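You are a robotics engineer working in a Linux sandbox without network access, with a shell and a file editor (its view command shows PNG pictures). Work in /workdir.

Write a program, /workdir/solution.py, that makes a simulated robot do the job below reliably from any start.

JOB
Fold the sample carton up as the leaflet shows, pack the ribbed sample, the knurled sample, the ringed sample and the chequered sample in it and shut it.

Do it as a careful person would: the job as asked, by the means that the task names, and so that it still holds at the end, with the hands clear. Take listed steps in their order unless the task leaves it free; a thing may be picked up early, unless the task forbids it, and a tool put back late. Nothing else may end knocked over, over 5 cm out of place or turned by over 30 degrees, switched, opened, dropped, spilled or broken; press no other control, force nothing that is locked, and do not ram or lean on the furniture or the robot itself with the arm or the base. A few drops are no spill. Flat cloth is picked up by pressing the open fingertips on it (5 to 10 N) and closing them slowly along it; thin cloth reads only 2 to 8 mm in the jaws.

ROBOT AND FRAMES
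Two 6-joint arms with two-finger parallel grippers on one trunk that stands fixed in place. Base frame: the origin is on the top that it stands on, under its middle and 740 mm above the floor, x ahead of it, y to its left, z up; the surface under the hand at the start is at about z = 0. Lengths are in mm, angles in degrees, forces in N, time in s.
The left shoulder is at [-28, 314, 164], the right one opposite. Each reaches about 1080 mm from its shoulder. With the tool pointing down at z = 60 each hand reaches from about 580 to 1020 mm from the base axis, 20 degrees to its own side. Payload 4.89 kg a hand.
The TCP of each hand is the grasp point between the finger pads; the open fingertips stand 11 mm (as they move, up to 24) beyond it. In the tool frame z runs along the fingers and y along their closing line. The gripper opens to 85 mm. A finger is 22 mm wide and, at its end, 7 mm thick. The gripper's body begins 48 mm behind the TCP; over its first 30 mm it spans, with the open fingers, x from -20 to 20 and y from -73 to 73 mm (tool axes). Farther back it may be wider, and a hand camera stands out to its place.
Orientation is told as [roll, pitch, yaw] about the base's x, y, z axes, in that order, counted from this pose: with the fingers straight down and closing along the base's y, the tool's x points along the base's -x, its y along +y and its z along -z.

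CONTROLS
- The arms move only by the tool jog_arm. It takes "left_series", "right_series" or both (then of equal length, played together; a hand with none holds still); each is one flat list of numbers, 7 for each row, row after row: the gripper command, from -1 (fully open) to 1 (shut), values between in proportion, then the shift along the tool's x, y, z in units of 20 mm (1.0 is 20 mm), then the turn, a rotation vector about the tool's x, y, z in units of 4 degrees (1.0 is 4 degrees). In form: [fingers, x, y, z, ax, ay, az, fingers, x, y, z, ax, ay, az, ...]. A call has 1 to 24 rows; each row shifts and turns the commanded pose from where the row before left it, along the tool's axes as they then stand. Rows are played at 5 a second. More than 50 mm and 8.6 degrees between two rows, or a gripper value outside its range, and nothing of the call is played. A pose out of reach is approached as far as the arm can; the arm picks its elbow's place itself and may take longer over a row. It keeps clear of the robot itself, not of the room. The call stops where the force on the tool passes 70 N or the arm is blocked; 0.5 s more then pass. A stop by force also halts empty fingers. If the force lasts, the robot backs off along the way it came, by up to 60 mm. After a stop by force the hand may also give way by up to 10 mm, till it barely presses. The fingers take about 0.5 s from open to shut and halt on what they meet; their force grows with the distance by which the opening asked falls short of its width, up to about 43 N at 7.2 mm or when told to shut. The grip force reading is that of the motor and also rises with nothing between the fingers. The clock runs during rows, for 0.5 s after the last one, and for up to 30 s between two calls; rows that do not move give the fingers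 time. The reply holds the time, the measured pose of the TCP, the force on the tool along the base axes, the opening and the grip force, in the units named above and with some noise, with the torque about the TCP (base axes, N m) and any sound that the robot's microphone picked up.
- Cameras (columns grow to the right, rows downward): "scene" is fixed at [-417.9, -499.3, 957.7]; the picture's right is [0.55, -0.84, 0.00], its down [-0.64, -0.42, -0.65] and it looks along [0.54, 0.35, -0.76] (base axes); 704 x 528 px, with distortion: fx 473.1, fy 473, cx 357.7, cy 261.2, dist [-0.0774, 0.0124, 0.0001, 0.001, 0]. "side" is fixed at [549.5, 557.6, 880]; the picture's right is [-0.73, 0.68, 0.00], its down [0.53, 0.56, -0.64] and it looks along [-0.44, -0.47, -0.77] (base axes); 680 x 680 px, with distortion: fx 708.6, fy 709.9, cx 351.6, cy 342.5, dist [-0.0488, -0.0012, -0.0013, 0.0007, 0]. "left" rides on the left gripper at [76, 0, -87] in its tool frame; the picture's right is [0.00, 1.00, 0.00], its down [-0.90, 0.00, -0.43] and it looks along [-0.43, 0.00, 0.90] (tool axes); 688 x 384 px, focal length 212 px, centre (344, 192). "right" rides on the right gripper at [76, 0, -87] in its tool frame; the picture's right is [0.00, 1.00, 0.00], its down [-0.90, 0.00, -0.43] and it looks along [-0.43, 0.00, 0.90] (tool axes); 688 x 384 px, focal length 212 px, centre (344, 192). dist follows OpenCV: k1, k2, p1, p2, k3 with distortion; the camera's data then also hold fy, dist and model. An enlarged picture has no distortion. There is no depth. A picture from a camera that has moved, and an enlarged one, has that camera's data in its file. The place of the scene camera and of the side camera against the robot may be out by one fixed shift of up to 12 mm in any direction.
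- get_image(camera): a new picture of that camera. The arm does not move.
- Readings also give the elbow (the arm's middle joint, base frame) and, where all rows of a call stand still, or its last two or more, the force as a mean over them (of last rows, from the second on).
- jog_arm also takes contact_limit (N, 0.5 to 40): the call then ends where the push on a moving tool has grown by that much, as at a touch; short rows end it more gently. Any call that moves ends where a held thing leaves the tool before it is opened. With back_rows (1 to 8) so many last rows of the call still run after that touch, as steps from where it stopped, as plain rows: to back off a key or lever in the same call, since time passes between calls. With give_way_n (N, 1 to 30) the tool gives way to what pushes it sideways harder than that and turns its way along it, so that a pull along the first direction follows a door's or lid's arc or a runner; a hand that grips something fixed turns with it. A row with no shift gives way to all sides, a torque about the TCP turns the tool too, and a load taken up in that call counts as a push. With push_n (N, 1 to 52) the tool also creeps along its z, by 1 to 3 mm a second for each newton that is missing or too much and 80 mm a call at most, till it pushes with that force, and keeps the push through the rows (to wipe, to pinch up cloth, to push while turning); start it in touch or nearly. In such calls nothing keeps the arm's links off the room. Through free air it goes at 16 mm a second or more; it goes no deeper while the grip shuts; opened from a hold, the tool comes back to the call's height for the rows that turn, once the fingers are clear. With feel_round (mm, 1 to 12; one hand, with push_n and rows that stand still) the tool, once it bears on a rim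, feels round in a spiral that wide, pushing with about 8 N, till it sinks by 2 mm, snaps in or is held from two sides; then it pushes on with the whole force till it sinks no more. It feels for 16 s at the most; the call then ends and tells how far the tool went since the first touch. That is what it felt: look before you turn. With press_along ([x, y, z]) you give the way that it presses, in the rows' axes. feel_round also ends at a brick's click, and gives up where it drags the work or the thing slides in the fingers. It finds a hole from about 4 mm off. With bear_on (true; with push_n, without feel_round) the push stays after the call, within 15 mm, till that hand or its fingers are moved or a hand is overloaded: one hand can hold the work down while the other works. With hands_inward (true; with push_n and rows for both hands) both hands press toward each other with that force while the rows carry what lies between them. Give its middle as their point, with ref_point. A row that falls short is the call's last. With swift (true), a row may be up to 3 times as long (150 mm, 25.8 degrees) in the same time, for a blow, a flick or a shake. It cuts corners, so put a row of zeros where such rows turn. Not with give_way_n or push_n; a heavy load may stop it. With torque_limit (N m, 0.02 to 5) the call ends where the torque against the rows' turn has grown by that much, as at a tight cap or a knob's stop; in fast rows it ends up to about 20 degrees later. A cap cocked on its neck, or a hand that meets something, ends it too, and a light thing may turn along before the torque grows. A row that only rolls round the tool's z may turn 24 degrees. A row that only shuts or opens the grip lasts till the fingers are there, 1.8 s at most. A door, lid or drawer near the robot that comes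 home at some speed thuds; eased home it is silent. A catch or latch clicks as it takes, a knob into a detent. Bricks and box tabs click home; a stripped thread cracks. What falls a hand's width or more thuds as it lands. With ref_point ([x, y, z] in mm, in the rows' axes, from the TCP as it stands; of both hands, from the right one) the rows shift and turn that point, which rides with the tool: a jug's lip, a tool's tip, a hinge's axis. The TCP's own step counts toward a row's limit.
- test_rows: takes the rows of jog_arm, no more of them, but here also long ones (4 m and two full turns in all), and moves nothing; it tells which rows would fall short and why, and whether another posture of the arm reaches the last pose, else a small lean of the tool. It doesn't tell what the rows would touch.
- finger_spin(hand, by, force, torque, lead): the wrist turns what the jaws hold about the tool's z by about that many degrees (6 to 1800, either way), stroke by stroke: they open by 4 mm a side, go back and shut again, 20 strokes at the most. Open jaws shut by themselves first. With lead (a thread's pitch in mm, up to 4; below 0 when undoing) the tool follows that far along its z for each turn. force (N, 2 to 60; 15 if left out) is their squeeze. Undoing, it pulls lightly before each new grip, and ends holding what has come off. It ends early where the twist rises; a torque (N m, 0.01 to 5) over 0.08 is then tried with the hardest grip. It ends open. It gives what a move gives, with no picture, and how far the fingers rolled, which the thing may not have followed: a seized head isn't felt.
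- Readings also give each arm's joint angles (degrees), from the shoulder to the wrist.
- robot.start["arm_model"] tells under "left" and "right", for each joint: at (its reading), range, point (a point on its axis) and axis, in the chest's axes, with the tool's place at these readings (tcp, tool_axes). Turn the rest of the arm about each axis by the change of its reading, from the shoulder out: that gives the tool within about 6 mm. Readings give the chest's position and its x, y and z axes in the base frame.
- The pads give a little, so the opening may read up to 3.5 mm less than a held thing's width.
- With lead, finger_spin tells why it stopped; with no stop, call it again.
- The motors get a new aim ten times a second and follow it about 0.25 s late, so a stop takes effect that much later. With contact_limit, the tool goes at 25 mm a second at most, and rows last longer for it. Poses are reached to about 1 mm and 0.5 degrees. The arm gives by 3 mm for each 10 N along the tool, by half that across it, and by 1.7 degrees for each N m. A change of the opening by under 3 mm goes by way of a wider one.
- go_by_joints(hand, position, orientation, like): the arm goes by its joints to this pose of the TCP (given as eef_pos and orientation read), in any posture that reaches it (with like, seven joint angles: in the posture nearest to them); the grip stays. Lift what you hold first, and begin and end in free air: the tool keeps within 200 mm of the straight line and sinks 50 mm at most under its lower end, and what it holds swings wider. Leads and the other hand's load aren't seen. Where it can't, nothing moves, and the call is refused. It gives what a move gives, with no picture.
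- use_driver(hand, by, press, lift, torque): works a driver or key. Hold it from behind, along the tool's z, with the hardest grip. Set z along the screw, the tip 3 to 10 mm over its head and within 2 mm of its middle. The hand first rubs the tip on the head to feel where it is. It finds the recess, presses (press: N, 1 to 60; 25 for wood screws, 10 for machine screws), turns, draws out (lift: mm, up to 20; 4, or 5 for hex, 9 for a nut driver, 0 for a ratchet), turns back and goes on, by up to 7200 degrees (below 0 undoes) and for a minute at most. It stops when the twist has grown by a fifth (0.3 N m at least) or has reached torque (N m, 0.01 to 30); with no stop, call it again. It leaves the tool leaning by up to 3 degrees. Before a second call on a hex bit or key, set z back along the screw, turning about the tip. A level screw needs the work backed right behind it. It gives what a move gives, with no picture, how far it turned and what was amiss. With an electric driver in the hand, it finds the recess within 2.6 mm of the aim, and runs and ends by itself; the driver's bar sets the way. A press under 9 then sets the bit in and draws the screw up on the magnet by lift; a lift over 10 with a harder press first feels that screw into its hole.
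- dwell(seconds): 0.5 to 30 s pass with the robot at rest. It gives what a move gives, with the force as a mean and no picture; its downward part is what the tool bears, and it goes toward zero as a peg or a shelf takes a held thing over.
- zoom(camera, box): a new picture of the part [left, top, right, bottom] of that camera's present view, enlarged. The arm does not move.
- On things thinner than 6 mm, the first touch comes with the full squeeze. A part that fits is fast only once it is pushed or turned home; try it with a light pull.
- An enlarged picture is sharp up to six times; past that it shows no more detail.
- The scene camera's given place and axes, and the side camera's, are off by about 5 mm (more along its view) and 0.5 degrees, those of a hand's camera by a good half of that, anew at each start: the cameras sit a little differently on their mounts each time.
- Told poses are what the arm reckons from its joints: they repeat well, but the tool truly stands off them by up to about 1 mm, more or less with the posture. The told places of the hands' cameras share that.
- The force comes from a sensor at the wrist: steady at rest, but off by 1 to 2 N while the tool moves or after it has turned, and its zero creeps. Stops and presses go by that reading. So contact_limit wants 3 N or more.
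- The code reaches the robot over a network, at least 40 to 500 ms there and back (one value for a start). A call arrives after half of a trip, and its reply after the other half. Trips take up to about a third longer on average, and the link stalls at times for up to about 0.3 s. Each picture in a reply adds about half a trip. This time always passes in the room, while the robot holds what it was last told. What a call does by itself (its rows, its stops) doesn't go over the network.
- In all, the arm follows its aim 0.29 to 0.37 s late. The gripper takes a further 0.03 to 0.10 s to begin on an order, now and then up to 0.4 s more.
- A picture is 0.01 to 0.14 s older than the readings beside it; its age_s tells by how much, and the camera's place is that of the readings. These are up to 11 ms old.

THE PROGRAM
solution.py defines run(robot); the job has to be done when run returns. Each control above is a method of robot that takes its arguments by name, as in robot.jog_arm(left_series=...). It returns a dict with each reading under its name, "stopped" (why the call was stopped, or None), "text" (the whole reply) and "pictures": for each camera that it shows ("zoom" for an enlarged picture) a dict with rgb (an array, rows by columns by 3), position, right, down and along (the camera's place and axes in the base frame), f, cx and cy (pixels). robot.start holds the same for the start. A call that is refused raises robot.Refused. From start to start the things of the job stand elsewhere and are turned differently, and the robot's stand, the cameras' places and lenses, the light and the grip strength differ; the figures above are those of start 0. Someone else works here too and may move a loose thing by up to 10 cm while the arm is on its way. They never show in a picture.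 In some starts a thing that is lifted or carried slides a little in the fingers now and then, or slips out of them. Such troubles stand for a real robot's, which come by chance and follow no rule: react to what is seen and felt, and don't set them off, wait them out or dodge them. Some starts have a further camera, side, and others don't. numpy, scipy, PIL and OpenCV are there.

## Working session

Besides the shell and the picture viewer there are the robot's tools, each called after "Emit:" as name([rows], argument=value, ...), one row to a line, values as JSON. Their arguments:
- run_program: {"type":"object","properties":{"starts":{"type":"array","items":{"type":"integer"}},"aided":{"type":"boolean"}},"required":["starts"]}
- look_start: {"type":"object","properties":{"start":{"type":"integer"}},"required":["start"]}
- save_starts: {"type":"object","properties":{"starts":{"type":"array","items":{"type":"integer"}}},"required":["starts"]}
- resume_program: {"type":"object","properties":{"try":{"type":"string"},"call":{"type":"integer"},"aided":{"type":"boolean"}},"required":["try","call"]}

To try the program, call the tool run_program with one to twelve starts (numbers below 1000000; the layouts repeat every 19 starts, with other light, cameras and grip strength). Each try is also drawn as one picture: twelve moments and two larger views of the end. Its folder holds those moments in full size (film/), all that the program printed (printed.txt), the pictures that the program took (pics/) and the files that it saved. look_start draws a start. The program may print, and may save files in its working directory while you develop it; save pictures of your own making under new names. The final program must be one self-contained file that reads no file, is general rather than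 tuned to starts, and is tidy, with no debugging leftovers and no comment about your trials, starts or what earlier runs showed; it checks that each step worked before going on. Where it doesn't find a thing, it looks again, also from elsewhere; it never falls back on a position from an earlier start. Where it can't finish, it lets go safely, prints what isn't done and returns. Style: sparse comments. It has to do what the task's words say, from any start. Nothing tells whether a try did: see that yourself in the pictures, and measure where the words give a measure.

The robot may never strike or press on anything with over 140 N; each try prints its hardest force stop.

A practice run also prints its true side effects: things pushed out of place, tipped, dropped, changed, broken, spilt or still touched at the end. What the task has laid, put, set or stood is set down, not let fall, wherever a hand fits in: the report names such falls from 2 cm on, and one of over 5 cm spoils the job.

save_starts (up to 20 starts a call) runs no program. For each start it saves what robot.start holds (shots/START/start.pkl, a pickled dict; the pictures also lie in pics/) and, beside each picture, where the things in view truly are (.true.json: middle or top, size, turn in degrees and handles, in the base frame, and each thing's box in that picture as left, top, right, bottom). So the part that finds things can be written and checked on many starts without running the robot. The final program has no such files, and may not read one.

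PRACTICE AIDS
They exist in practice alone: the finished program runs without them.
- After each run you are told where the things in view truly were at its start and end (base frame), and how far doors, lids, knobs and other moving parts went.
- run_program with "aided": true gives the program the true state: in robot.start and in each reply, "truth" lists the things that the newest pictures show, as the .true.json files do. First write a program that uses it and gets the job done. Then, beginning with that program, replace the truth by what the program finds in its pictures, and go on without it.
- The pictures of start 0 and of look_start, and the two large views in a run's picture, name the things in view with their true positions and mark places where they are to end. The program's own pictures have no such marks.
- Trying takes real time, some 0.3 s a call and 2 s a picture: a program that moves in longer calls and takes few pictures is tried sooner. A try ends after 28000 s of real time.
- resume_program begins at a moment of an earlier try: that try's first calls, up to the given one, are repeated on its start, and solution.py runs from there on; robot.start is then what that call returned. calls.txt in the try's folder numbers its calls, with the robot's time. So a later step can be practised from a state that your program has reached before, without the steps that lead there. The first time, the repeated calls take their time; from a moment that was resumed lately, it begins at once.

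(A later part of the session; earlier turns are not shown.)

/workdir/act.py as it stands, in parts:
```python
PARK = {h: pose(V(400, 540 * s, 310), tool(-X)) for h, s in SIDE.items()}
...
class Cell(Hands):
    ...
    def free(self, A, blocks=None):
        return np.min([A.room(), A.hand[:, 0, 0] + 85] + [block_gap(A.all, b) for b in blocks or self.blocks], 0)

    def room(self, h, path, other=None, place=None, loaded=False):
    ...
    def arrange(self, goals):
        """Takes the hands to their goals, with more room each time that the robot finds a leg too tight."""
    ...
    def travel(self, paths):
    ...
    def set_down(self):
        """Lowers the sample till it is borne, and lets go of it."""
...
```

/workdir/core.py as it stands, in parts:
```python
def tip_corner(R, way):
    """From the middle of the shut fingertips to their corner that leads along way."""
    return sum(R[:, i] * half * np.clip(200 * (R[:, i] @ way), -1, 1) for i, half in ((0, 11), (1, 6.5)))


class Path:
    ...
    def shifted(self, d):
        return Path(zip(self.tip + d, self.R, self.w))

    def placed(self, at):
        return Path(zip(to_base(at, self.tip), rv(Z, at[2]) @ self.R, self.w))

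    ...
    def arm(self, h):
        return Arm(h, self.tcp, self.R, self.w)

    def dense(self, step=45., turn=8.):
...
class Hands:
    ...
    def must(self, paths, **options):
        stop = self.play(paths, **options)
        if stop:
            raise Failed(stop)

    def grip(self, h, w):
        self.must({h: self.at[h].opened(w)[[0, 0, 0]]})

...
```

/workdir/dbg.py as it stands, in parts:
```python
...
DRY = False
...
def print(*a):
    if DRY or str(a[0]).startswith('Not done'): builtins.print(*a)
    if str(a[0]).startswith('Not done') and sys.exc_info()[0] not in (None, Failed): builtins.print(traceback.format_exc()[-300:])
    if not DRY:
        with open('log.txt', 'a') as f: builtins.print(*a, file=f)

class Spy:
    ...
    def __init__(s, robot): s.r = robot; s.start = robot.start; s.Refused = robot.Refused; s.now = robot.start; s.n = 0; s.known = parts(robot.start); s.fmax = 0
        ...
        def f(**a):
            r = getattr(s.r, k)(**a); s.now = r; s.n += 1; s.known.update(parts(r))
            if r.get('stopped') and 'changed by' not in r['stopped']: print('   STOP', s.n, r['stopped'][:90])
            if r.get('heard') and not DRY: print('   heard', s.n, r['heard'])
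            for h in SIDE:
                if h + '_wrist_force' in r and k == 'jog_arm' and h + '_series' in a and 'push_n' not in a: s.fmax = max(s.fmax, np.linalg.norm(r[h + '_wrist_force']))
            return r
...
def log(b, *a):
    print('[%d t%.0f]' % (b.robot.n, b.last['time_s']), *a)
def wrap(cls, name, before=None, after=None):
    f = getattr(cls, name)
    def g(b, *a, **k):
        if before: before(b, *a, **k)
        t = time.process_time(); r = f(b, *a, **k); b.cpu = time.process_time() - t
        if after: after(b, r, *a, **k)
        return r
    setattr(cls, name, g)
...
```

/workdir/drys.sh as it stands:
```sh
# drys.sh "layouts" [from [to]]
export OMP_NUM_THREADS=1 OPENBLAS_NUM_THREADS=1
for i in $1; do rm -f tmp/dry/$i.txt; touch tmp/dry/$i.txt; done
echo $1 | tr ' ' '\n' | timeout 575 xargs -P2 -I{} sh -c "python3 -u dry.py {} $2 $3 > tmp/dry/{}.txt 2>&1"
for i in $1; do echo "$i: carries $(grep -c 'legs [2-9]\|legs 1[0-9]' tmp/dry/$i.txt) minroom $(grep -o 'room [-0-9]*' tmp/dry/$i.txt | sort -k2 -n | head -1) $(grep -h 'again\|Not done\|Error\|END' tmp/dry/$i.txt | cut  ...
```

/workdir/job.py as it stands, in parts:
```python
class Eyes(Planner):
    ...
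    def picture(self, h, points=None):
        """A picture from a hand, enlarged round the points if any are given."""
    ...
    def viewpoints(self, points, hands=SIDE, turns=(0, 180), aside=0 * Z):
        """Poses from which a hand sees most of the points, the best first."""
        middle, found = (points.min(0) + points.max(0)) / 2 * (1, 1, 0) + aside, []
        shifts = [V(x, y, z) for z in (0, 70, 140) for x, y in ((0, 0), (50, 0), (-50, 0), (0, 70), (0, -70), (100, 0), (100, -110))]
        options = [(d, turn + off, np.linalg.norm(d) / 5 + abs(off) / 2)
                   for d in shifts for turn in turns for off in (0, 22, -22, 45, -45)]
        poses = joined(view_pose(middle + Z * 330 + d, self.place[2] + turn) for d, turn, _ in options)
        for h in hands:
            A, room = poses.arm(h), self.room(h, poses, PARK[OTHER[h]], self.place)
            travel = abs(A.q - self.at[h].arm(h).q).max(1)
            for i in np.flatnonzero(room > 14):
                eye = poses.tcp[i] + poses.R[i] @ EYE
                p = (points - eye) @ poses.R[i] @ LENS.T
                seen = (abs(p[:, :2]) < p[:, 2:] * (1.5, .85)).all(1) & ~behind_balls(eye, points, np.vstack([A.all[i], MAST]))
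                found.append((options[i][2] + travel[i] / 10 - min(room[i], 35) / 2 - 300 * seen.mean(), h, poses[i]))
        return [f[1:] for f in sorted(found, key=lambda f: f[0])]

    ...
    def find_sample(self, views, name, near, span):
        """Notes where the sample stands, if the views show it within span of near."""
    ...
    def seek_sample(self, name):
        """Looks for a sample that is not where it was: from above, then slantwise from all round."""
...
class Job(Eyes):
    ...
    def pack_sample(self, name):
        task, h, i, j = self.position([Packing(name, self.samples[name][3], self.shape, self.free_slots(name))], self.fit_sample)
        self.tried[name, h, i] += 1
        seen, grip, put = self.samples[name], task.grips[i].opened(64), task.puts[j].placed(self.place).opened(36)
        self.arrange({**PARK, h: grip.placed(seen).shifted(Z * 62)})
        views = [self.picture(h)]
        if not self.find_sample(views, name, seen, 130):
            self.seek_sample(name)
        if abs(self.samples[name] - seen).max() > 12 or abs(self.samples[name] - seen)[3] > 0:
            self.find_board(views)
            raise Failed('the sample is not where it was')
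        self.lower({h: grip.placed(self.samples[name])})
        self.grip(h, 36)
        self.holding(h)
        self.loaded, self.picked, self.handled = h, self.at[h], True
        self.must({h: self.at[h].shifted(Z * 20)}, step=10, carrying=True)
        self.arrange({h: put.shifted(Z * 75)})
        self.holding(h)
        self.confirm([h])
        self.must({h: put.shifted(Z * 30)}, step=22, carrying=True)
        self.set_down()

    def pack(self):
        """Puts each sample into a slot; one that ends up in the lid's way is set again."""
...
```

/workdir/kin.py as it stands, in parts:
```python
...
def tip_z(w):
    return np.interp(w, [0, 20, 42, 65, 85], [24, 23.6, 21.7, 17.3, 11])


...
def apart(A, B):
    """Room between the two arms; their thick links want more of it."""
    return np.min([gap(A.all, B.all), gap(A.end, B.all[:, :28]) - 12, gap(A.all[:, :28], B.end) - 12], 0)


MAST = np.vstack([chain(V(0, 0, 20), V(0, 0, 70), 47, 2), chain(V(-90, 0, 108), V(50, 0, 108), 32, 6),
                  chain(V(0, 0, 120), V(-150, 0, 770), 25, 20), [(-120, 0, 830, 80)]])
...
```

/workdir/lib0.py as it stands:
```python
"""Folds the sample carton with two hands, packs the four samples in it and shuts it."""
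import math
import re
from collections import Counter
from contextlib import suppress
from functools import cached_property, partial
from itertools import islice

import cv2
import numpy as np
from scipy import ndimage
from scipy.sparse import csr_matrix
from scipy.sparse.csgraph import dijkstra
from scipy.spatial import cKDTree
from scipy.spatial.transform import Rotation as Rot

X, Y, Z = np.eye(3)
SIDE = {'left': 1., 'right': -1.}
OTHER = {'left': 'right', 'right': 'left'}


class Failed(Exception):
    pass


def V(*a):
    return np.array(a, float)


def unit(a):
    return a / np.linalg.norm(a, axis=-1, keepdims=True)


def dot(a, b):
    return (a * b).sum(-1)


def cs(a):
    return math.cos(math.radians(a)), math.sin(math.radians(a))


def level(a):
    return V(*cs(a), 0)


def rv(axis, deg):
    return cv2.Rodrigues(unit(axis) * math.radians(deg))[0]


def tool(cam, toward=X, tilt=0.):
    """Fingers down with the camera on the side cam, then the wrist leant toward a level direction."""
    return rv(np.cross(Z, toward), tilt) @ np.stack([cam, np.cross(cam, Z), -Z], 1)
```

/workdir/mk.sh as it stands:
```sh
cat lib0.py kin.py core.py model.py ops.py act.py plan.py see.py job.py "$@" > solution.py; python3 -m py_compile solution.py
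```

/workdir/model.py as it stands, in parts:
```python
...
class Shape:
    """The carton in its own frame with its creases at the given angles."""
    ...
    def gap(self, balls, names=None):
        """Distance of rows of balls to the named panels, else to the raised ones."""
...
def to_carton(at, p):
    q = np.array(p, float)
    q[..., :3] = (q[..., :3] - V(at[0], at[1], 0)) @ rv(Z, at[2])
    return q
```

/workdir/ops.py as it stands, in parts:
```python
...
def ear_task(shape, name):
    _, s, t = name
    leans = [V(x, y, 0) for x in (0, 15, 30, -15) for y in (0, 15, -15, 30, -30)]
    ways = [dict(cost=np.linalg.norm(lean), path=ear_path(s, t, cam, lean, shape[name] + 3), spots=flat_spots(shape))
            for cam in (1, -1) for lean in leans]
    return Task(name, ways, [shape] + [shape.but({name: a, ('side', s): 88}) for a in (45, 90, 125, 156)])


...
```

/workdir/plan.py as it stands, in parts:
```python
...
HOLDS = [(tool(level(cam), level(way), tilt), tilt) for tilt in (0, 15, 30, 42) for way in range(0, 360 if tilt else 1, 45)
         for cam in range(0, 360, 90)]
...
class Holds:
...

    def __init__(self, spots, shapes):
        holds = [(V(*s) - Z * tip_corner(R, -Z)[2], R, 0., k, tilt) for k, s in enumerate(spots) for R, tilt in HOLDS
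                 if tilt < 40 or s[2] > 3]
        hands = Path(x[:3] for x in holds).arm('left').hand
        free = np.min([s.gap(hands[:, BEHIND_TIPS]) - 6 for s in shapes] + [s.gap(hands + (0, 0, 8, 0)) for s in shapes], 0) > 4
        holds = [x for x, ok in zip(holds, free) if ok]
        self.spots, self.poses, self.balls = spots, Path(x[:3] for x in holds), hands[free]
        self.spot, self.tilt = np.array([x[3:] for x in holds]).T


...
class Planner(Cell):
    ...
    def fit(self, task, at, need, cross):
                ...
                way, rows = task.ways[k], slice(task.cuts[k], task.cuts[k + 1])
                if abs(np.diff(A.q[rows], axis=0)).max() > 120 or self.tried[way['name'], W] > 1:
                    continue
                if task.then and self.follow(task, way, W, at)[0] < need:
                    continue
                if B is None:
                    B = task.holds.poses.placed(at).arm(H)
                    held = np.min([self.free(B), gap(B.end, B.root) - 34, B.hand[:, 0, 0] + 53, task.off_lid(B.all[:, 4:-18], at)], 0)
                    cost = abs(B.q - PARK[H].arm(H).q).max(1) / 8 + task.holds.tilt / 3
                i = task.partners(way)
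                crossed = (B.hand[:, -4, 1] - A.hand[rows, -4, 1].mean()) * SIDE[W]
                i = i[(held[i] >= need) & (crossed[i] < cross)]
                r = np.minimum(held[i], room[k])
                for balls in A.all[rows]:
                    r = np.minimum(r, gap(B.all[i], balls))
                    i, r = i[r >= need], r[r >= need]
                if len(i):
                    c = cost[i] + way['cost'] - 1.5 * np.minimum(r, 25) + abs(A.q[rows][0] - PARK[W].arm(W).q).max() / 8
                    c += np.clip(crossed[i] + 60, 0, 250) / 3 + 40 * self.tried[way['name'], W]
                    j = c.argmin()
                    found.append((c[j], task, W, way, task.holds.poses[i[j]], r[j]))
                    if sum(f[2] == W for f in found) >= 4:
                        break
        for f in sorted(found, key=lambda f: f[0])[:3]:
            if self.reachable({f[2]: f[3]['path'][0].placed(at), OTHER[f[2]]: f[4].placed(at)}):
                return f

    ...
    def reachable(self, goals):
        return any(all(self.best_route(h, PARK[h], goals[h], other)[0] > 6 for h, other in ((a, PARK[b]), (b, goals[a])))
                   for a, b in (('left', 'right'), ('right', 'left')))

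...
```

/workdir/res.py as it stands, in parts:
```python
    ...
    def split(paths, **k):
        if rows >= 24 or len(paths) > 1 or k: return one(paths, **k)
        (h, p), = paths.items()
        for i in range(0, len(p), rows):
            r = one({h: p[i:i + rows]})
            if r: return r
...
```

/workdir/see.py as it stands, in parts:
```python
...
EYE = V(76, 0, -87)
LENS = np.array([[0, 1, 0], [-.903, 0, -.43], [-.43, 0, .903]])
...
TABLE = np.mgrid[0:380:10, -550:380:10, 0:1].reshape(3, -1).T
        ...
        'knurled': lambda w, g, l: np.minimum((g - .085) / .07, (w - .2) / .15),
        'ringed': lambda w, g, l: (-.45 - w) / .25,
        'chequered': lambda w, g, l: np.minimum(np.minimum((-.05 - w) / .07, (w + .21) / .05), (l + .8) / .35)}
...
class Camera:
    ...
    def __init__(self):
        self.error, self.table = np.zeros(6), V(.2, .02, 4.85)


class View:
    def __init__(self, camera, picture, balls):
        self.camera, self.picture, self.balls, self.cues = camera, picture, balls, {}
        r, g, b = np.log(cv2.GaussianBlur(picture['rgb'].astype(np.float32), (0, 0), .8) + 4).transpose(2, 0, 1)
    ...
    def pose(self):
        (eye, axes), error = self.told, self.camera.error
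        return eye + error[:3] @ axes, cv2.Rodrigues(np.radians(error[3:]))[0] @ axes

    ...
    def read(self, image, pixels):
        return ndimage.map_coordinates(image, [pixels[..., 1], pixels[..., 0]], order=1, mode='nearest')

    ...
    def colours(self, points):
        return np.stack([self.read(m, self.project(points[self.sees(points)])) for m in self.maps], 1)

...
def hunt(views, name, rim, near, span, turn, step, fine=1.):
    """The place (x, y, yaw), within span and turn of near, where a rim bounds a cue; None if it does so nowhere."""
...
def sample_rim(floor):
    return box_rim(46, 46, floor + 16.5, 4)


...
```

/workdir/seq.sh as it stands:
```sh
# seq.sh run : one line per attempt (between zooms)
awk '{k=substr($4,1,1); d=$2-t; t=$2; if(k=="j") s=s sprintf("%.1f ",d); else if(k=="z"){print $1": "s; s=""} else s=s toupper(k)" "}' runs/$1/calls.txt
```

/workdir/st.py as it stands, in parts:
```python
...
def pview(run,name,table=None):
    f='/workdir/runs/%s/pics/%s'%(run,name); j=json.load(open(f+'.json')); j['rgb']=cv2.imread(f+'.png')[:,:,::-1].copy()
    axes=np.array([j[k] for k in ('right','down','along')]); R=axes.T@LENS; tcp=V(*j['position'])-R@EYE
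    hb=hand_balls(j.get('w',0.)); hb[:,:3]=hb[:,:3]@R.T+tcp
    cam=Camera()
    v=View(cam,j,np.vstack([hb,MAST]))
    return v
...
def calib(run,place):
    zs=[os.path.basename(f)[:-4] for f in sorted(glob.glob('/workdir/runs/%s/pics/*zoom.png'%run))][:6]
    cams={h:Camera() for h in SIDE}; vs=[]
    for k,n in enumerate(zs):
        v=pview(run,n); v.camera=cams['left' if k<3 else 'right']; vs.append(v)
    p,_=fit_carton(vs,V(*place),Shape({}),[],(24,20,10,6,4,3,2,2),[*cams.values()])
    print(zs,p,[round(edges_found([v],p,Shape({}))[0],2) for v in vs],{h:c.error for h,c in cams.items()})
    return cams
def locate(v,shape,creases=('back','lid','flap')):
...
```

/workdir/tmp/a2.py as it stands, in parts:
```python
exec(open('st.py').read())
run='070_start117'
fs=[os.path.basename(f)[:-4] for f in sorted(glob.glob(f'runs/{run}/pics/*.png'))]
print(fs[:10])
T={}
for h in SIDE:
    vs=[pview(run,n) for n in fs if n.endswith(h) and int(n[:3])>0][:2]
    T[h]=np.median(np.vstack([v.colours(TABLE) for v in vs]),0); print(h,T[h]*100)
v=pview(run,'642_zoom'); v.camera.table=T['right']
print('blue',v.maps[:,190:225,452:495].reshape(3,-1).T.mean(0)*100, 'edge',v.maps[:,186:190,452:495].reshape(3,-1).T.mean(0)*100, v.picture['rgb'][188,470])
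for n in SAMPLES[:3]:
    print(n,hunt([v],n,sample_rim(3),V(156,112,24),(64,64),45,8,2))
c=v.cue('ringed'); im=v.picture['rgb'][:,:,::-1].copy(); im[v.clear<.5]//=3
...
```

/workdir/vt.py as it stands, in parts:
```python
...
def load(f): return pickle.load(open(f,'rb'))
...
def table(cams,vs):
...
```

```bash
cd /workdir; python3 - <<'E'
def sub(f,a,b):
    s=open(f).read(); assert s.count(a)==1,(f,a); open(f,'w').write(s.replace(a,b))
sub('plan.py','''    def __init__(self, spots, shapes):
        holds = [(V(*s) - Z * tip_corner(R, -Z)[2], R, 0., k, tilt) for k, s in enumerate(spots) for R, tilt in HOLDS
                 if tilt < 40 or s[2] > 3]''','''    def __init__(self, spots, shapes):
        # A finger that leans far across a wall would wedge the carton away.
        holds = [(V(*s) - Z * tip_corner(R, -Z)[2], R, 0., k, tilt) for k, s in enumerate(spots) for R, tilt in HOLDS
                 if tilt < 40 or (s[2] > 3 and abs(R[1, 2]) < .6)]''')
sub('plan.py',"max(1) / 8 + task.holds.tilt / 3","max(1) / 8 + task.holds.tilt * (1 + 2 * self.setbacks) / 3")
sub('see.py',"(-.45 - w) / .25","(-.38 - w) / .25")
sub('see.py','''        self.error, self.table = np.zeros(6), V(.2, .02, 4.85)
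''','''        self.error, self.table = np.zeros(6), V(.2, .02, 4.85)

    @property
    def dazzled(self):
        return self.table[2] > math.log(200)
''')
sub('job.py','''                found.append((options[i][2] + travel[i] / 10 - min(room[i], 35) / 2 - 300 * seen.mean(), h, poses[i]))''',
'''                cost = options[i][2] + travel[i] / 10 - min(room[i], 35) / 2 - 300 * seen.mean() + 100 * self.cameras[h].dazzled
                found.append((cost, h, poses[i]))''')
sub('job.py','''        self.arrange({**PARK, h: grip.placed(seen).shifted(Z * 62)})
        views = [self.picture(h)]
        if not self.find_sample(views, name, seen, 130):
            self.seek_sample(name)
''','''        hover = {**PARK, h: grip.placed(seen).shifted(Z * 62)}
        self.arrange(hover)
        views = [self.picture(h)]
        if not self.find_sample(views, name, seen, 130):
            self.seek_sample(name)
            self.arrange(hover)
''')
sub('job.py','''        self.must({h: put.shifted(Z * 30)}, step=22, carrying=True)
        self.set_down()
''','''        self.must({h: put.shifted(Z * 30)}, step=22, carrying=True)
        self.set_down()
        self.samples[name] = V(*put.tip[0, :2], self.place[2], 3)
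''')
E
sh mk.sh dbg.py; python3 tmp/a2.py | tail -3; (sh drys.sh "0 1 2 3 4 5 6 7 8 9 10 11 12 13 14 15 16 17 18" 7 10 > tmp/d1.txt 2>&1 &) ; sh seq.sh 070_start122 | cut -c1-3000; grep -n -i "stop" runs/070_start122/calls.txt | head
```

```text
ribbed [114.  88.  24.]
knurled [186. 130.  24.]
ringed [182.  72.  24.]
14: 1.1 T 5.6 1.3 G G T 3.8 G G T 5.6 2.9 
17: T 2.6 
21: T 5.6 2.9 
25: T 5.5 3.0 
28: T 5.2 
31: T 2.8 
34: T 1.5 
46: T 5.5 2.2 G 1.2 2.0 2.5 1.9 1.7 T 2.1 
58: T 2.3 G 1.2 2.0 2.5 2.4 1.5 T 5.6 1.1 
69: T 2.6 G 1.2 2.0 2.5 1.8 1.5 T 2.5 
92: T 5.5 4.2 G G 1.3 1.9 T 2.4 2.7 1.0 1.8 1.1 1.4 3.5 4.4 D 2.1 1.4 T 5.5 4.1 
103: T 3.9 G 1.3 1.9 1.4 5.3 1.5 T 3.8 
125: T 5.6 2.9 G G 1.3 1.9 T 2.3 2.8 0.9 1.9 1.1 3.6 4.3 D 2.1 1.4 T 5.5 3.2 
143: T 5.6 3.5 G G 1.3 2.0 T 2.4 5.5 5.6 2.5 2.4 1.3 T 5.5 3.8 
155: T 5.6 0.9 G 1.3 1.9 1.3 3.4 1.5 T 4.9 
174: T 4.7 T 5.6 3.7 G G 1.2 2.0 T 2.3 3.5 1.6 1.7 1.7 T 5.6 2.5 
191: T 5.5 3.0 G G 1.2 2.0 T 2.3 5.6 5.5 0.9 1.5 T 6.2 2.6 
203: T 4.1 G 1.2 2.0 1.3 5.6 1.7 1.6 T 4.0 
214: T 5.2 G 1.3 1.9 1.4 2.3 1.5 T 4.1 
231: T 5.5 5.4 G G 1.3 2.0 T 2.3 5.6 5.5 4.1 1.4 T 6.2 5.5 
242: T 4.1 G 1.2 2.0 1.3 4.2 1.5 T 4.5 
254: T 5.6 0.9 G 1.2 2.0 1.3 3.4 1.5 T 4.9 
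271: T 5.5 2.6 G G 1.3 2.0 T 2.3 5.5 5.6 3.9 1.4 T 5.6 2.3 
282: T 5.6 G 1.3 1.9 1.4 4.3 1.5 T 3.7 
306: T 5.6 3.3 G G 1.2 1.9 T 2.4 2.7 1.7 0.9 1.2 1.2 1.1 1.1 1.2 5.5 2.8 1.3 T 5.6 3.4 
345: T 5.5 3.4 G G 1.3 1.9 T 2.4 5.5 4.9 1.4 T 5.5 1.8 1.3 2.1 1.4 1.4 2.0 1.5 1.6 0.9 1.3 1.6 1.7 1.4 1.3 1.3 1.4 0.9 1.7 1.6 1.1 1.3 T 6.3 2.7 
357: T 4.2 G 1.3 1.9 1.4 5.5 2.6 1.5 T 5.0 
380: T 5.6 1.3 G G 1.3 1.9 T 2.4 2.7 0.9 1.6 1.2 1.1 3.5 4.4 D 2.1 1.4 T 5.6 1.7 
402: T 5.6 4.9 G G 1.3 1.9 T 2.3 2.8 0.9 1.9 1.1 3.6 4.3 D 2.1 1.4 T 5.6 1.5 
413: T 4.5 G 1.2 2.0 1.3 1.8 1.5 T 4.9 
439: T 5.5 1.7 G G 1.3 1.9 T 2.3 2.8 0.9 1.3 1.1 1.1 1.2 3.5 4.4 D 2.2 1.3 T 5.6 3.5 T 2.7 
451: T 5.6 1.9 G 1.3 1.9 1.3 3.4 1.5 T 4.9 
470: T 5.5 1.2 G G 1.3 1.9 T 2.3 1.6 1.3 5.0 D 2.9 1.3 T 5.6 1.1 
487: T 3.3 G 1.2 2.0 1.5 1.1 T 4.4 G 1.7 3.8 1.6 1.5 T 2.4 
508: T 6.2 4.2 G 1.3 1.9 1.5 1.2 T 4.5 G 1.5 4.0 1.5 1.5 T 5.6 4.1 T 4.3 
527: T 5.6 1.5 G 1.2 2.0 1.5 1.3 T 5.0 G 1.4 4.0 1.5 1.4 T 5.6 2.9 
538: T 2.9 G 1.3 1.9 1.3 1.6 1.5 T 2.9 
559: T 6.2 1.5 G 1.2 2.0 1.5 1.2 T 5.5 5.6 0.9 G 1.3 3.2 1.5 1.4 T 6.2 2.6 
570: T 3.9 G 1.3 1.9 1.4 4.3 1.6 T 3.9 
594: T 5.0 G G 1.3 2.0 T 2.3 5.6 0.9 1.3 T 2.9 2.1 3.4 2.1 1.6 1.3 1.6 2.3 T 5.6 2.5 
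597: T 4.5 
```

View /workdir/runs/070_start122/film.png

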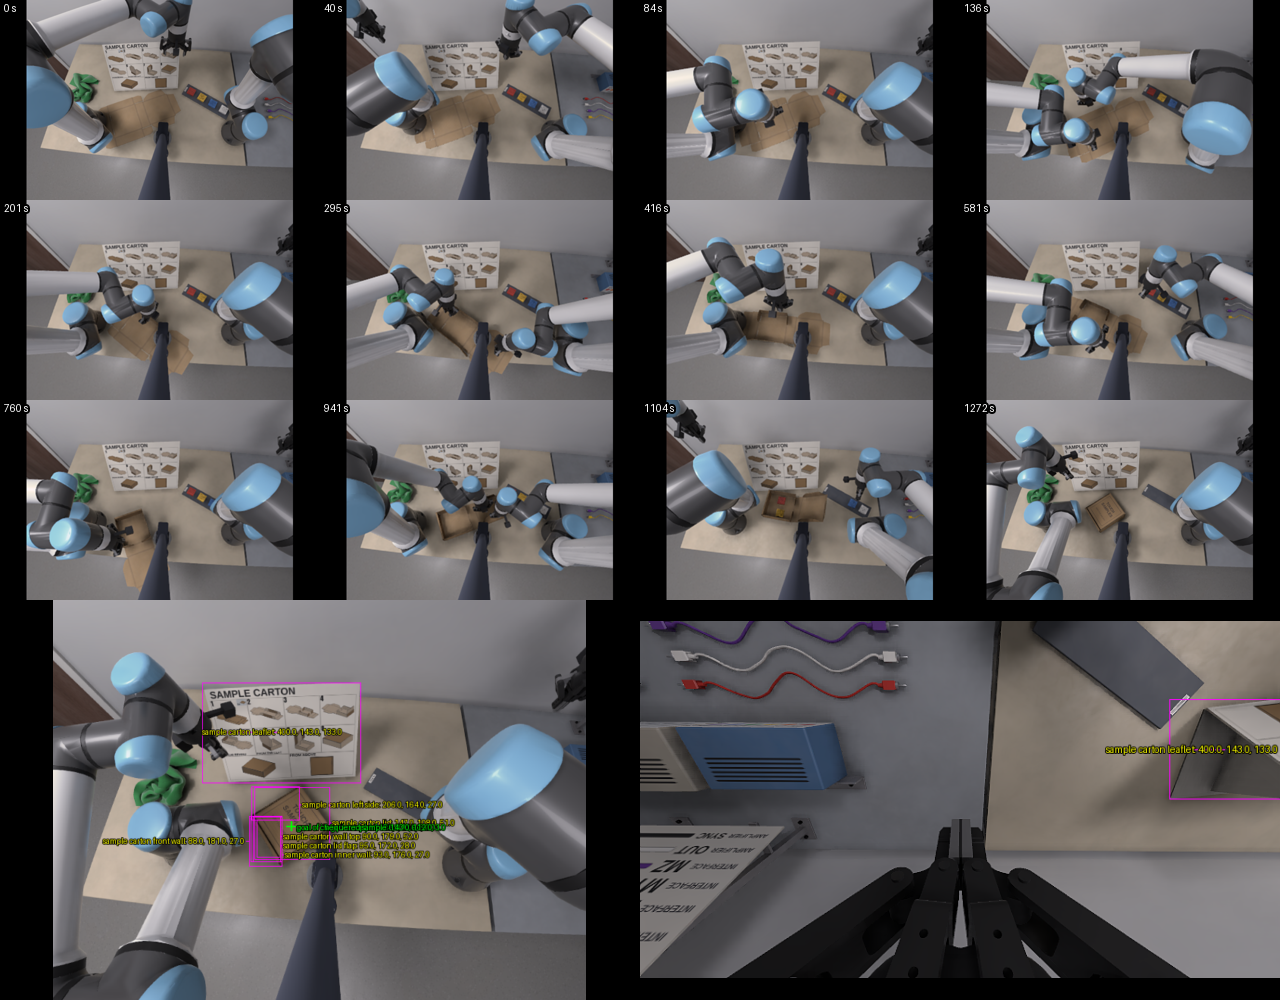

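```bash
cd /workdir; ls runs/070_start122/pics | grep png | awk -F_ '$1>120 && $1<225' | tr '\n' ' '; sed -n 1,100p ops.py | grep -n "def ear_path" -A28
```

```text
129_zoom.png 134_left.png 135_right.png 154_zoom.png 159_left.png 160_right.png 175_zoom.png 180_left.png 189_zoom.png 195_left.png 197_right.png 210_zoom.png 214_right.png 215_left.png 22:def ear_path(s, t, cam, lean, start):
23-    """The nearly shut fingers take an ear like a fork and turn it round its hinge."""
24-    def step(a, w=4.5, z=27., aside=0.):
25-        d = Y * t * cs(a)[0] - X * s * cs(a)[1]
26-        tilt = lean @ d
27-        return V(s * (81.5 + aside), t * 83, z) + d * (50 - .35 * tilt), tool(d * cam, d, tilt), w
28-    return Path([step(start, 44, 62, 4), step(start, 44, 27, 4), step(start + 1, 20, 27, 2), step(start + 5)] +
29-                [step(a) for a in [*np.linspace(start + 5, 156, 21), *[156] * 8, *np.linspace(156, 94, 9)]] +
30-                [step(90, 30), step(90, 30), step(90, 30, 65)])
31-
32-
33-def front_edge(u):
34-    return 47.2 if abs(u) < 12 else 50.2
35-
36-
37-def stand_path(u, R):
38-    """The finger's side takes up the lifted edge of the three front panels, which bend at their foot."""
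39-    chord = 59 + front_edge(u)
40-    angles = 3, 4, 6, 9, 12, 16, 20, 25, 30, 35, 40, 46, 52, 58, 58, 58
41-    arc = [(0, chord + 8, 0)] + [(a, chord - np.interp(a, [0, 18], [2, 3]), 4) for a in angles]
42-    arc += [(50, chord, 8), (35, chord + 6, 12), (25, chord + 16, 12)]
43-    return Path((V(u, 86.5 + r * cs(a)[0], max(1.5, r * cs(a)[1] - sink)) - tip_corner(R, -Y - Z), R, 0.) for a, r, sink in arc)
44-
45-
46-def roll_path(u, R):
47-    """A finger rolls the raised front panels over the ears; the two fingers then close on the double wall."""
48-    way = lambda a: Y * cs(a)[0] + Z * cs(a)[1]
49-    steps = [(165 + front_edge(u), 2, 0), (161 + front_edge(u), 2, 0)]
50-    for b in (32, 39, 46, 53, 60, 70, 80, *range(90, 163, 8), 163, 164, 165, 166, 167, 168, *range(176, 217, 8)):
```

```bash
cd /workdir; cat > tmp/m1.py <<'E'
import cv2,numpy as np,sys
def m(run,names,out,cols=2,W=688):
    g=[]
    for n in names:
        im=cv2.imread(f'runs/{run}/pics/{n}.png'); im=cv2.resize(im,(W,W*384//688)); cv2.putText(im,n,(5,18),0,.6,(0,255,0),2); g.append(im)
    g+= [0*g[0]]*(-len(g)%cols)
    cv2.imwrite(out,np.vstack([np.hstack(g[i:i+cols]) for i in range(0,len(g),cols)]))
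m(sys.argv[1],sys.argv[2].split(),'tmp/v.png',3,520)
E
python3 tmp/m1.py 070_start122 "154_zoom 159_left 160_right 175_zoom 180_left 189_zoom 195_left 197_right 210_zoom"; cat tmp/d1.txt; grep -c . runs/070_start122/calls.txt; sed -n 125,192p runs/070_start122/calls.txt | tr '\n' ';' | sed 's/ s jog_arm/j/g; s/ s test_rows/t/g; s/ s get_image/i/g'; ls runs/070_start122/film
```

```text
597
125 259.2 s zoom;126 264.4t;127 270.0j;128 273.5j;129 273.6i;130 273.7i;131 275.0j;132 277.0j;133 277.0t;134 279.4j;135 284.9j;136 290.5j;137 293.0j;138 295.4j;139 296.7j;140 296.9t;141 302.4j;142 306.2j;143 306.2 s zoom;144 313.8t;145 319.4j;146 320.3j;147 320.4i;148 321.7j;149 323.6j;150 324.9j;151 328.3j;152 329.8j;153 330.0t;154 334.9j;155 335.0 s zoom;156 338.4t;157 343.1j;158 343.2t;159 348.8j;160 352.5j;161 352.6i;162 352.8i;163 354.0j;164 356.0j;165 356.1t;166 358.4j;167 361.9j;168 363.5j;169 365.2j;170 366.9j;171 367.1t;172 372.7j;173 375.2j;174 375.3 s zoom;175 379.2t;176 384.7j;177 387.7j;178 387.8i;179 388.0i;180 389.2j;181 391.2j;182 391.3t;183 393.6j;184 399.2j;185 404.7j;186 405.6j;187 407.1j;188 407.2t;189 413.4j;190 416.0j;191 416.1 s zoom;192 426.6t;00_0s.png
01_40s.png
02_84s.png
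03_136s.png
04_201s.png
05_295s.png
06_416s.png
07_581s.png
08_760s.png
09_941s.png
10_1104s.png
11_1272s.png
```

View /workdir/tmp/v.png

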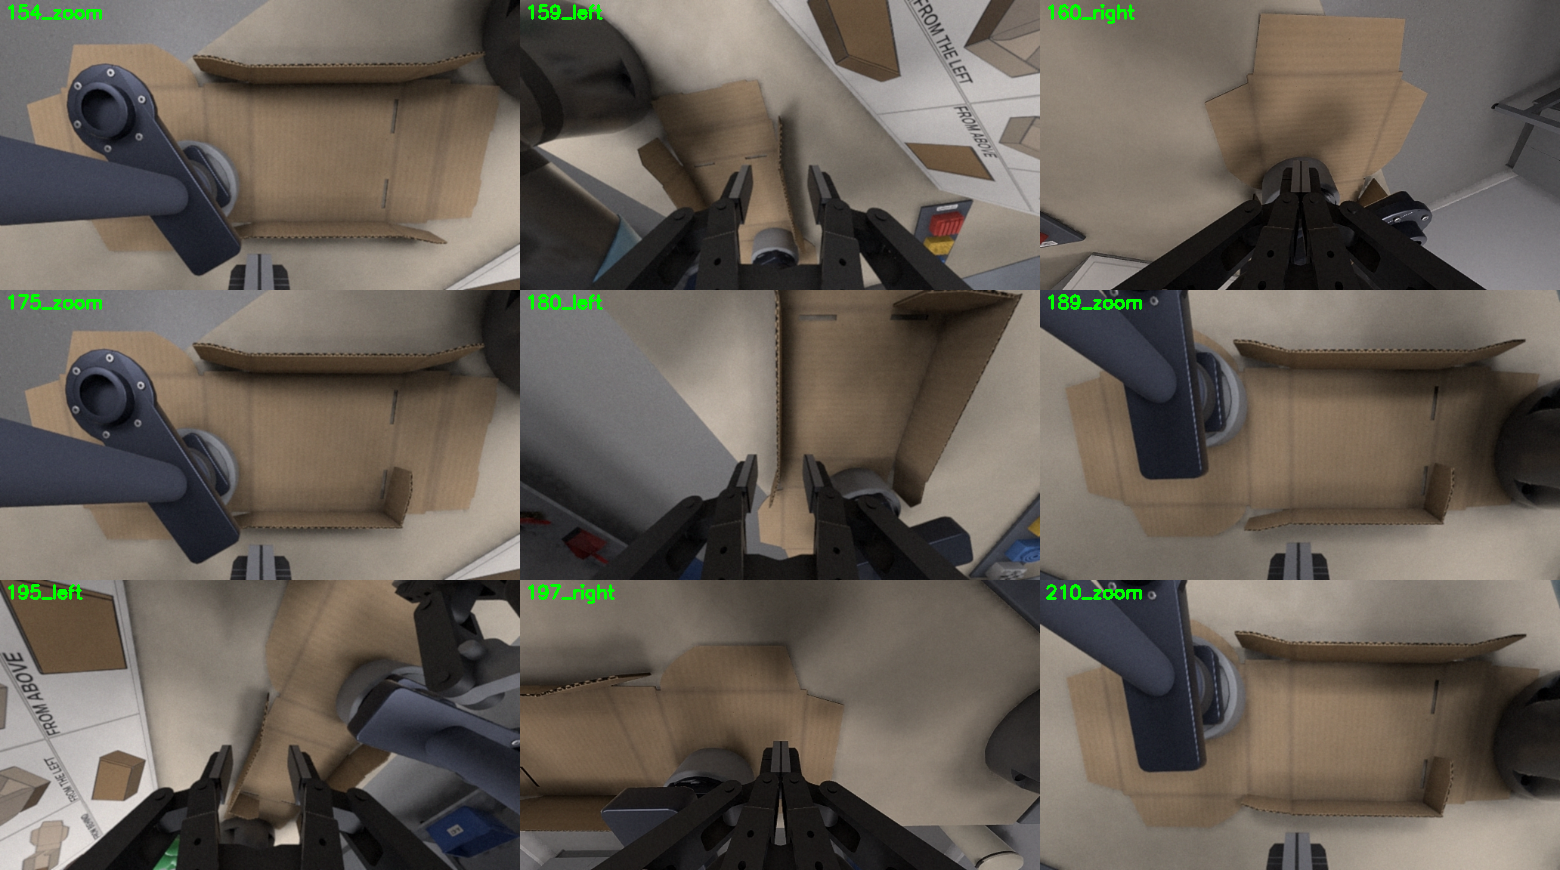

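```bash
cd /workdir; cat > tmp/a5.py <<'E'
exec(open('st.py').read())
run='070_start122'
cams=calib(run,(89,235,25))
sh=Shape({('side',1):87,('side',-1):87,('ear',1,1):83,('ear',1,-1):-13,('ear',-1,1):-13,('ear',-1,-1):-13})
def P(l,w):
    j=json.load(open(f'runs/{run}/pics/{l}.json')); axes=np.array([j[k] for k in ('right','down','along')]); R=axes.T@LENS; u,_,vt=np.linalg.svd(R); R=u@vt; tcp=V(*j['position'])-R@EYE; return pose(tcp+R[:,2]*tip_z(w),R,w)
v=pview(run,'189_zoom'); v.camera=cams['left']
e,p,s=locate(v,sh,[('ear',1,-1)]); print(e,p)
L,Rr=P('195_left',44.).shifted(-Z*62),P('197_right',0.).shifted(-Z*64.5)
print(to_carton(p,L.tip[0]),to_carton(p,Rr.tip[0]))
t=ear_task(s,('ear',1,-1))
way=min(t.ways,key=lambda w:abs(w['path'][0].placed(p).R-L.R).max())
path=(L+way['path'][1:].placed(p)).dense(); A=path.arm('left'); B=Rr.arm('right')
print(len(path),'room',A.room().round(),'\napart',apart(A,B).round(),'\nq',A.q[:16:2].round())
print('keys',way['keys'].placed(p).arm('left').room().round())
for k in (4,7,10,13,15):
    d=np.linalg.norm(A.all[k][:,None,:3]-MAST[None,:,:3],axis=2)-A.all[k][:,None,3]-MAST[None,:,3]; i,j=np.unravel_index(d.argmin(),d.shape); print(k,i,len(A.all[k]),A.all[k][i],MAST[j],d.min().round())
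E
python3 tmp/a5.py 2>&1 | tail -32; cat tmp/d1.txt
```

```text
['017_zoom', '021_zoom', '026_zoom', '031_zoom', '035_zoom', '038_zoom'] [ 88.9 235.9  24.7] [np.float64(0.89), np.float64(0.98), np.float64(0.88), np.float64(0.85), np.float64(0.9), np.float64(0.81)] {'left': array([-0.2, -0.9,  3.9, -0. ,  0.1,  0. ]), 'right': array([0. , 0.9, 3.3, 0.2, 0.2, 0.3])}
0.9453450884208131 [ 51.1 185.   -1.7]
[ 102.1 -127.3   62.4] [  42.9 -272.2    1.2]
66 room [20. 12.  9.  9. 10. 10. 11. 13. 16. 19. 12.  6.  1. -4. -7. -9. -9. -7. -5. -5. -4. -1.  4. 10. 13. 11. 10.  9.  9. 10. 12. 15. 18. 22. 26. 30. 35. 40. 45. 49. 48. 47. 46. 45. 45. 44. 44. 44. 44.
 44. 44. 44. 44. 44. 44. 45. 47. 49. 41. 32. 24. 17. 12.  8.  8. 20.] 
apart [ 37.  28.  24.  26.  19.  19.  13.   9.   6.   5.   5.   8.  12.  17.  24.  31.  39.  47.  50.  48.  47.  46.  45.  46.  47.  49.  51.  54.  57.  61.  65.  69.  74.  79.  84.  89.  94.  99. 104.
 109. 114. 118. 123. 123. 123. 124. 124. 124. 124. 124. 124. 124. 124. 124. 124. 123. 119. 110. 100.  90.  81.  72.  63.  58.  58.  72.] 
q [[ 56.  -3. 133. 125.  91. 166.]
 [ 57.   0. 140. 140.  90. 155.]
 [ 58.  -1. 140. 139.  90. 151.]
 [ 59.  -1. 140. 139.  90. 148.]
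 [ 59.  -1. 140. 139.  90. 141.]
 [ 60.  -1. 140. 139.  90. 133.]
 [ 61.  -2. 141. 139.  90. 126.]
 [ 62.  -2. 141. 139.  90. 119.]]
keys [18. 10. -4. -1. 10. 40. 44. 44. 44. 49. 17. 20.]
4 45 54 [ 79.4  46.6 116.   14. ] [ 50.   0. 108.  32.] 10.0
7 45 54 [ 72.5  54.2 116.   14. ] [ 50.   0. 108.  32.] 13.0
10 52 54 [ 92.9 -22.9 152.9  22. ] [ 50.   0. 108.  32.] 12.0
13 52 54 [ 68.1 -12.5 152.9  22. ] [ 50.   0. 108.  32.] -4.0
15 52 54 [ 53.   -2.7 152.9  22. ] [ 50.   0. 108.  32.] -9.0
```

```bash
cd /workdir; grep -n "def apart" -A8 kin.py; grep -n "def room" -A14 kin.py; sleep 100; cat tmp/d1.txt; for i in 0 5 15; do grep HOLD tmp/dry/$i.txt; done
```

```text
102:def apart(A, B):
103-    """Room between the two arms; their thick links want more of it."""
104-    return np.min([gap(A.all, B.all), gap(A.end, B.all[:, :28]) - 12, gap(A.all[:, :28], B.end) - 12], 0)
105-
106-
107-MAST = np.vstack([chain(V(0, 0, 20), V(0, 0, 70), 47, 2), chain(V(-90, 0, 108), V(50, 0, 108), 32, 6),
108-                  chain(V(0, 0, 120), V(-150, 0, 770), 25, 20), [(-120, 0, 830, 80)]])
109-
110-
86:    def room(self):
87-        """Millimetres to spare from the arm's own limits and links, the mast, the table and the wall behind it."""
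88-        joints = np.minimum(self.q - LIMITS[:, 0], LIMITS[:, 1] - self.q).min(1)
89-        bent = np.minimum(self.q[:, 4], 180 - self.q[:, 4]) - 15
90-        r = np.min([4 * joints, 4 * bent, gap(self.end, self.root) - 25, gap(self.hand, self.fore) - 13,
91-                    gap(self.all[:, 7:], MAST), (self.wrist[..., 2] - self.wrist[..., 3]).min(1) - 10,
92-                    665 - (self.all[..., 0] + self.all[..., 3]).max(1)], 0)
93-        return np.where(self.ok, r, -200)
94-
95-
96-def gap(A, B):
97-    a, b = A[..., :3], np.swapaxes(B[..., :3], -1, -2)
98-    d2 = (a * a).sum(-1)[..., None] + (b * b).sum(-2)[..., None, :] - 2 * (a @ b)
99-    return (np.sqrt(np.maximum(d2, 0)) - A[..., 3:] - B[..., None, :, 3]).min((-1, -2))
100-
0: carries 3 minroom room 13  1 END 928|
1: carries 1 minroom room 20  1 END 762|
2: carries 3 minroom room 8  1 END 860|
3: carries 5 minroom room 17  1 END 938|
4: carries 3 minroom room 14  1 END 906|
5: carries 2 minroom room 16  1 END 879|
6: carries 1 minroom room 21  1 END 830|
7: carries 2 minroom room 16  1 END 906|
8: carries 4 minroom room 16  1 END 920|
9: carries 1 minroom room 21  1 END 839|
10: carries 5 minroom room 22  1 END 930|
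11: carries 4 minroom room 18  1 END 837|
12: carries 1 minroom room 21  1 END 805|
13: carries 4 minroom room 5  1 END 919|
14: carries 4 minroom room 14  1 END 912|
15: carries 2 minroom room 13  1 END 894|
16: carries 1 minroom room 17  1 END 800|
17: carries 1 minroom room 20  1 END 818|
18: carries 4 minroom room 14  1 END 963|
HOLD back z [ 4.7  4.7 -7.4] x [ 8.7 -1.3  4.7] tip [-55.   84.   62.8] corner [-63.8  79.7  54.5] room 15
HOLD lid z [ 4.7 -4.7 -7.4] x [ 1.3  8.7 -4.7] tip [-28.   84.   62.8] corner [-32.3  92.8  54.5] room 13
HOLD back z [ 4.7  4.7 -7.4] x [ 8.7 -1.3  4.7] tip [-55.   84.   62.8] corner [-63.8  79.7  54.5] room 16
HOLD lid z [-4.7 -4.7 -7.4] x [-1.3  8.7 -4.7] tip [55.  84.  62.8] corner [59.3 92.8 54.5] room 26
HOLD back z [ 4.7 -4.7 -7.4] x [-8.7 -1.3 -4.7] tip [28.  84.  62.8] corner [19.2 88.3 54.5] room 13
HOLD lid z [-0.  -5.  -8.7] x [ 0.   8.7 -5. ] tip [-55.  84.  60.] corner [-55.   93.5  54.5] room 18
```

```bash
cd /workdir; mkdir -p tmp/dry_old; cp tmp/dry/*.txt tmp/dry_old/; python3 - <<'E'
def sub(f,a,b):
    s=open(f).read(); assert s.count(a)==1,(f,a); open(f,'w').write(s.replace(a,b))
sub('plan.py','''            if self.reachable({f[2]: f[3]['path'][0].placed(at), OTHER[f[2]]: f[4].placed(at)}):
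                return f''','''            W, path, hold = f[2], f[3]['path'].placed(at), f[4].placed(at)
            A, B = path.arm(W), hold.arm(OTHER[W])
            if min(self.free(A).min(), gap(A.all, B.all).min()) >= min(need, 4) and self.reachable({W: path[0], OTHER[W]: hold}):
                return f''')
E
cat >> dbg.py <<'E'
def on_plan3(b, r, *a):
    if DRY and len(r[0]) == 5 and not r[1]:
        t, W, way, hold, room = r[0]; A, B = way['path'].placed(b.place).arm(W), hold.placed(b.place).arm(OTHER[W])
        print('DENSE', t.name, '%.0f: %.0f %.0f %.0f' % (room, b.free(A).min(), gap(A.all, B.all).min(), apart(A, B).min()))
wrap(Planner, 'plan', after=on_plan3)
E
sh mk.sh dbg.py; time sh drys.sh "13 0 14 18 2 3 7 8 4 10 15 17 1 5 6 9 11 12 16"
```

```text
13: carries 13 minroom room 5  1 END 917|
0: carries 13 minroom room 6  1 END 928|
14: carries 12 minroom room 8  1 END 912|
18: carries 13 minroom room 10  1 END 963|
2: carries 9 minroom room 8  1 END 860|
3: carries 13 minroom room 11  1 END 938|
7: carries 12 minroom room 5  1 END 906|
8: carries 12 minroom room 10  1 END 920|
4: carries 11 minroom room 6  1 END 906|
10: carries 12 minroom room 9  1 END 930|
15: carries 13 minroom room 11  1 END 977|
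17: carries 7 minroom room 9  1 END 808|
1: carries 5 minroom room 12  1 END 762|
5: carries 8 minroom room 14  1 END 879|
6: carries 8 minroom room 10  1 END 830|
9: carries 8 minroom room 9  1 END 839|
11: carries 8 minroom room 10  1 END 837|
12: carries 7 minroom room 10  1 END 805|
16: carries 7 minroom room 14  1 END 800|
real	5m54.515s
user	11m26.379s
sys	0m13.502s
```

```bash
cd /workdir; for i in $(seq 0 18); do grep DENSE tmp/dry/$i.txt | awk -v i=$i '{n=NF; if ($(n-2)<8 || $(n-1)<8 || $n<0) print i, $0}'; done; cat > tmp/a6.py <<'E'
exec(open('st.py').read())
import re
# sample detection on saved overview pictures with the widened cue
bad=0;n=0
for d in sorted(glob.glob('runs/069_*')+glob.glob('runs/070_*')):
    run=d[5:]; k=int(run.split('start')[1]); th={}
    for f in glob.glob(f'shots/{k%19}/pics/*.true.json'):
        for t in json.load(open(f))['things']: th[t['name']]=t
    fs=[os.path.basename(f)[:-4] for f in sorted(glob.glob(d+'/pics/0[01]*t.png')) if int(os.path.basename(f)[:3])>0][:4]
    vs=[pview(run,x) for x in fs]
    for h in SIDE:
        mine=[v for v,x in zip(vs,fs) if x.endswith(h)]; T=np.median(np.vstack([v.colours(TABLE) for v in mine]),0)
        for v in mine: v.camera.table=T
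    at=hunt(vs,'ringed',sample_rim(7),V(250,-100,0),(300,500),45,12,3); t=th['ringed sample']
    print(k,None if at is None else (at[:2]-t['centre'][:2]).round(),end='; ')
E
python3 tmp/a6.py
```

```text
0 DENSE ('ear', -1, 1) 6: 15 4 -8
2 DENSE ('ear', 1, 1) 10: 32 10 -2
2 DENSE ('ear', -1, -1) 10: 6 79 79
2 DENSE back 8: 32 8 -4
4 DENSE ('ear', 1, -1) 6: 5 14 14
7 DENSE ('ear', 1, -1) 12: 11 11 -1
7 DENSE ('wing', 1) 5: 8 5 5
9 DENSE ('ear', 1, 1) 12: 44 5 -7
9 DENSE ('ear', -1, -1) 9: 4 79 79
13 DENSE ('ear', 1, 1) 11: 43 5 -7
13 DENSE ('ear', -1, 1) 6: 6 23 23
13 DENSE back 5: 5 5 5
14 DENSE ('ear', 1, 1) 8: 47 7 -5
15 DENSE ('ear', 1, 1) 17: 35 11 -1
Traceback (most recent call last):
  File "/workdir/tmp/a6.py", line 15, in <module>
    print(k,None if at is None else (at[:2]-t['centre'][:2]).round(),end='; ')
    ~~~~~^^^^^^^^^^^^^^^^^^^^^^^^^^^^^^^^^^^^^^^^^^^^^^^^^^^^^^^^^^^^^^^^^^^^^
TypeError: print() got an unexpected keyword argument 'end'
```

```bash
cd /workdir; sed -i "s/    print(k,None/    builtins.print(k,None/" tmp/a6.py; python3 tmp/a6.py; echo; sh mk.sh; cp solution.py bak8/solution_clean4.py; mkdir -p bak9; cp lib0.py kin.py core.py model.py ops.py act.py plan.py see.py job.py dbg.py bak9/; diff bak8/solution_clean3.py solution.py; awk 'length>135' solution.py | wc -l
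```

```text
103 [ 1. -1.]; 104 [-3. -1.]; 105 [ 1. -4.]; 106 [-3. -3.]; 107 [-5. -2.]; 108 [-2. -4.]; 109 [-1. -3.]; 110 [-1.  1.]; 111 [ 1. -2.]; 112 [-1.  1.]; 113 [ 2. -7.]; 114 [ 0. -3.]; 115 [-3.  0.]; 116 [-3.  0.]; 117 [-3. -1.]; 118 [-2.  1.]; 119 [-1.  3.]; 120 [-4.  0.]; 121 [-1. -2.]; 122 [-2. -1.]; 123 [-6.  2.]; 124 [ 1. -1.]; 125 [-3. -3.]; 126 [-2.  1.]; 
834a835
>         # A finger that leans far across a wall would wedge the carton away.
836c837
<                  if tilt < 40 or s[2] > 3]
---
>                  if tilt < 40 or (s[2] > 3 and abs(R[1, 2]) < .6)]
951c952
<                     cost = abs(B.q - PARK[H].arm(H).q).max(1) / 8 + task.holds.tilt / 3
---
>                     cost = abs(B.q - PARK[H].arm(H).q).max(1) / 8 + task.holds.tilt * (1 + 2 * self.setbacks) / 3
967c968,970
<             if self.reachable({f[2]: f[3]['path'][0].placed(at), OTHER[f[2]]: f[4].placed(at)}):
---
>             W, path, hold = f[2], f[3]['path'].placed(at), f[4].placed(at)
>             A, B = path.arm(W), hold.arm(OTHER[W])
>             if min(self.free(A).min(), gap(A.all, B.all).min()) >= min(need, 4) and self.reachable({W: path[0], OTHER[W]: hold}):
1082c1085
<         'ringed': lambda w, g, l: (-.45 - w) / .25,
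---
>         'ringed': lambda w, g, l: (-.38 - w) / .25,
1125a1129,1132
>     @property
>     def dazzled(self):
>         return self.table[2] > math.log(200)
> 
1396c1403,1404
<                 found.append((options[i][2] + travel[i] / 10 - min(room[i], 35) / 2 - 300 * seen.mean(), h, poses[i]))
---
>                 cost = options[i][2] + travel[i] / 10 - min(room[i], 35) / 2 - 300 * seen.mean() + 100 * self.cameras[h].dazzled
>                 found.append((cost, h, poses[i]))
1759c1767,1768
<         self.arrange({**PARK, h: grip.placed(seen).shifted(Z * 62)})
---
>         hover = {**PARK, h: grip.placed(seen).shifted(Z * 62)}
>         self.arrange(hover)
1762a1772
>             self.arrange(hover)
1775a1786
>         self.samples[name] = V(*put.tip[0, :2], self.place[2], 3)
2
```

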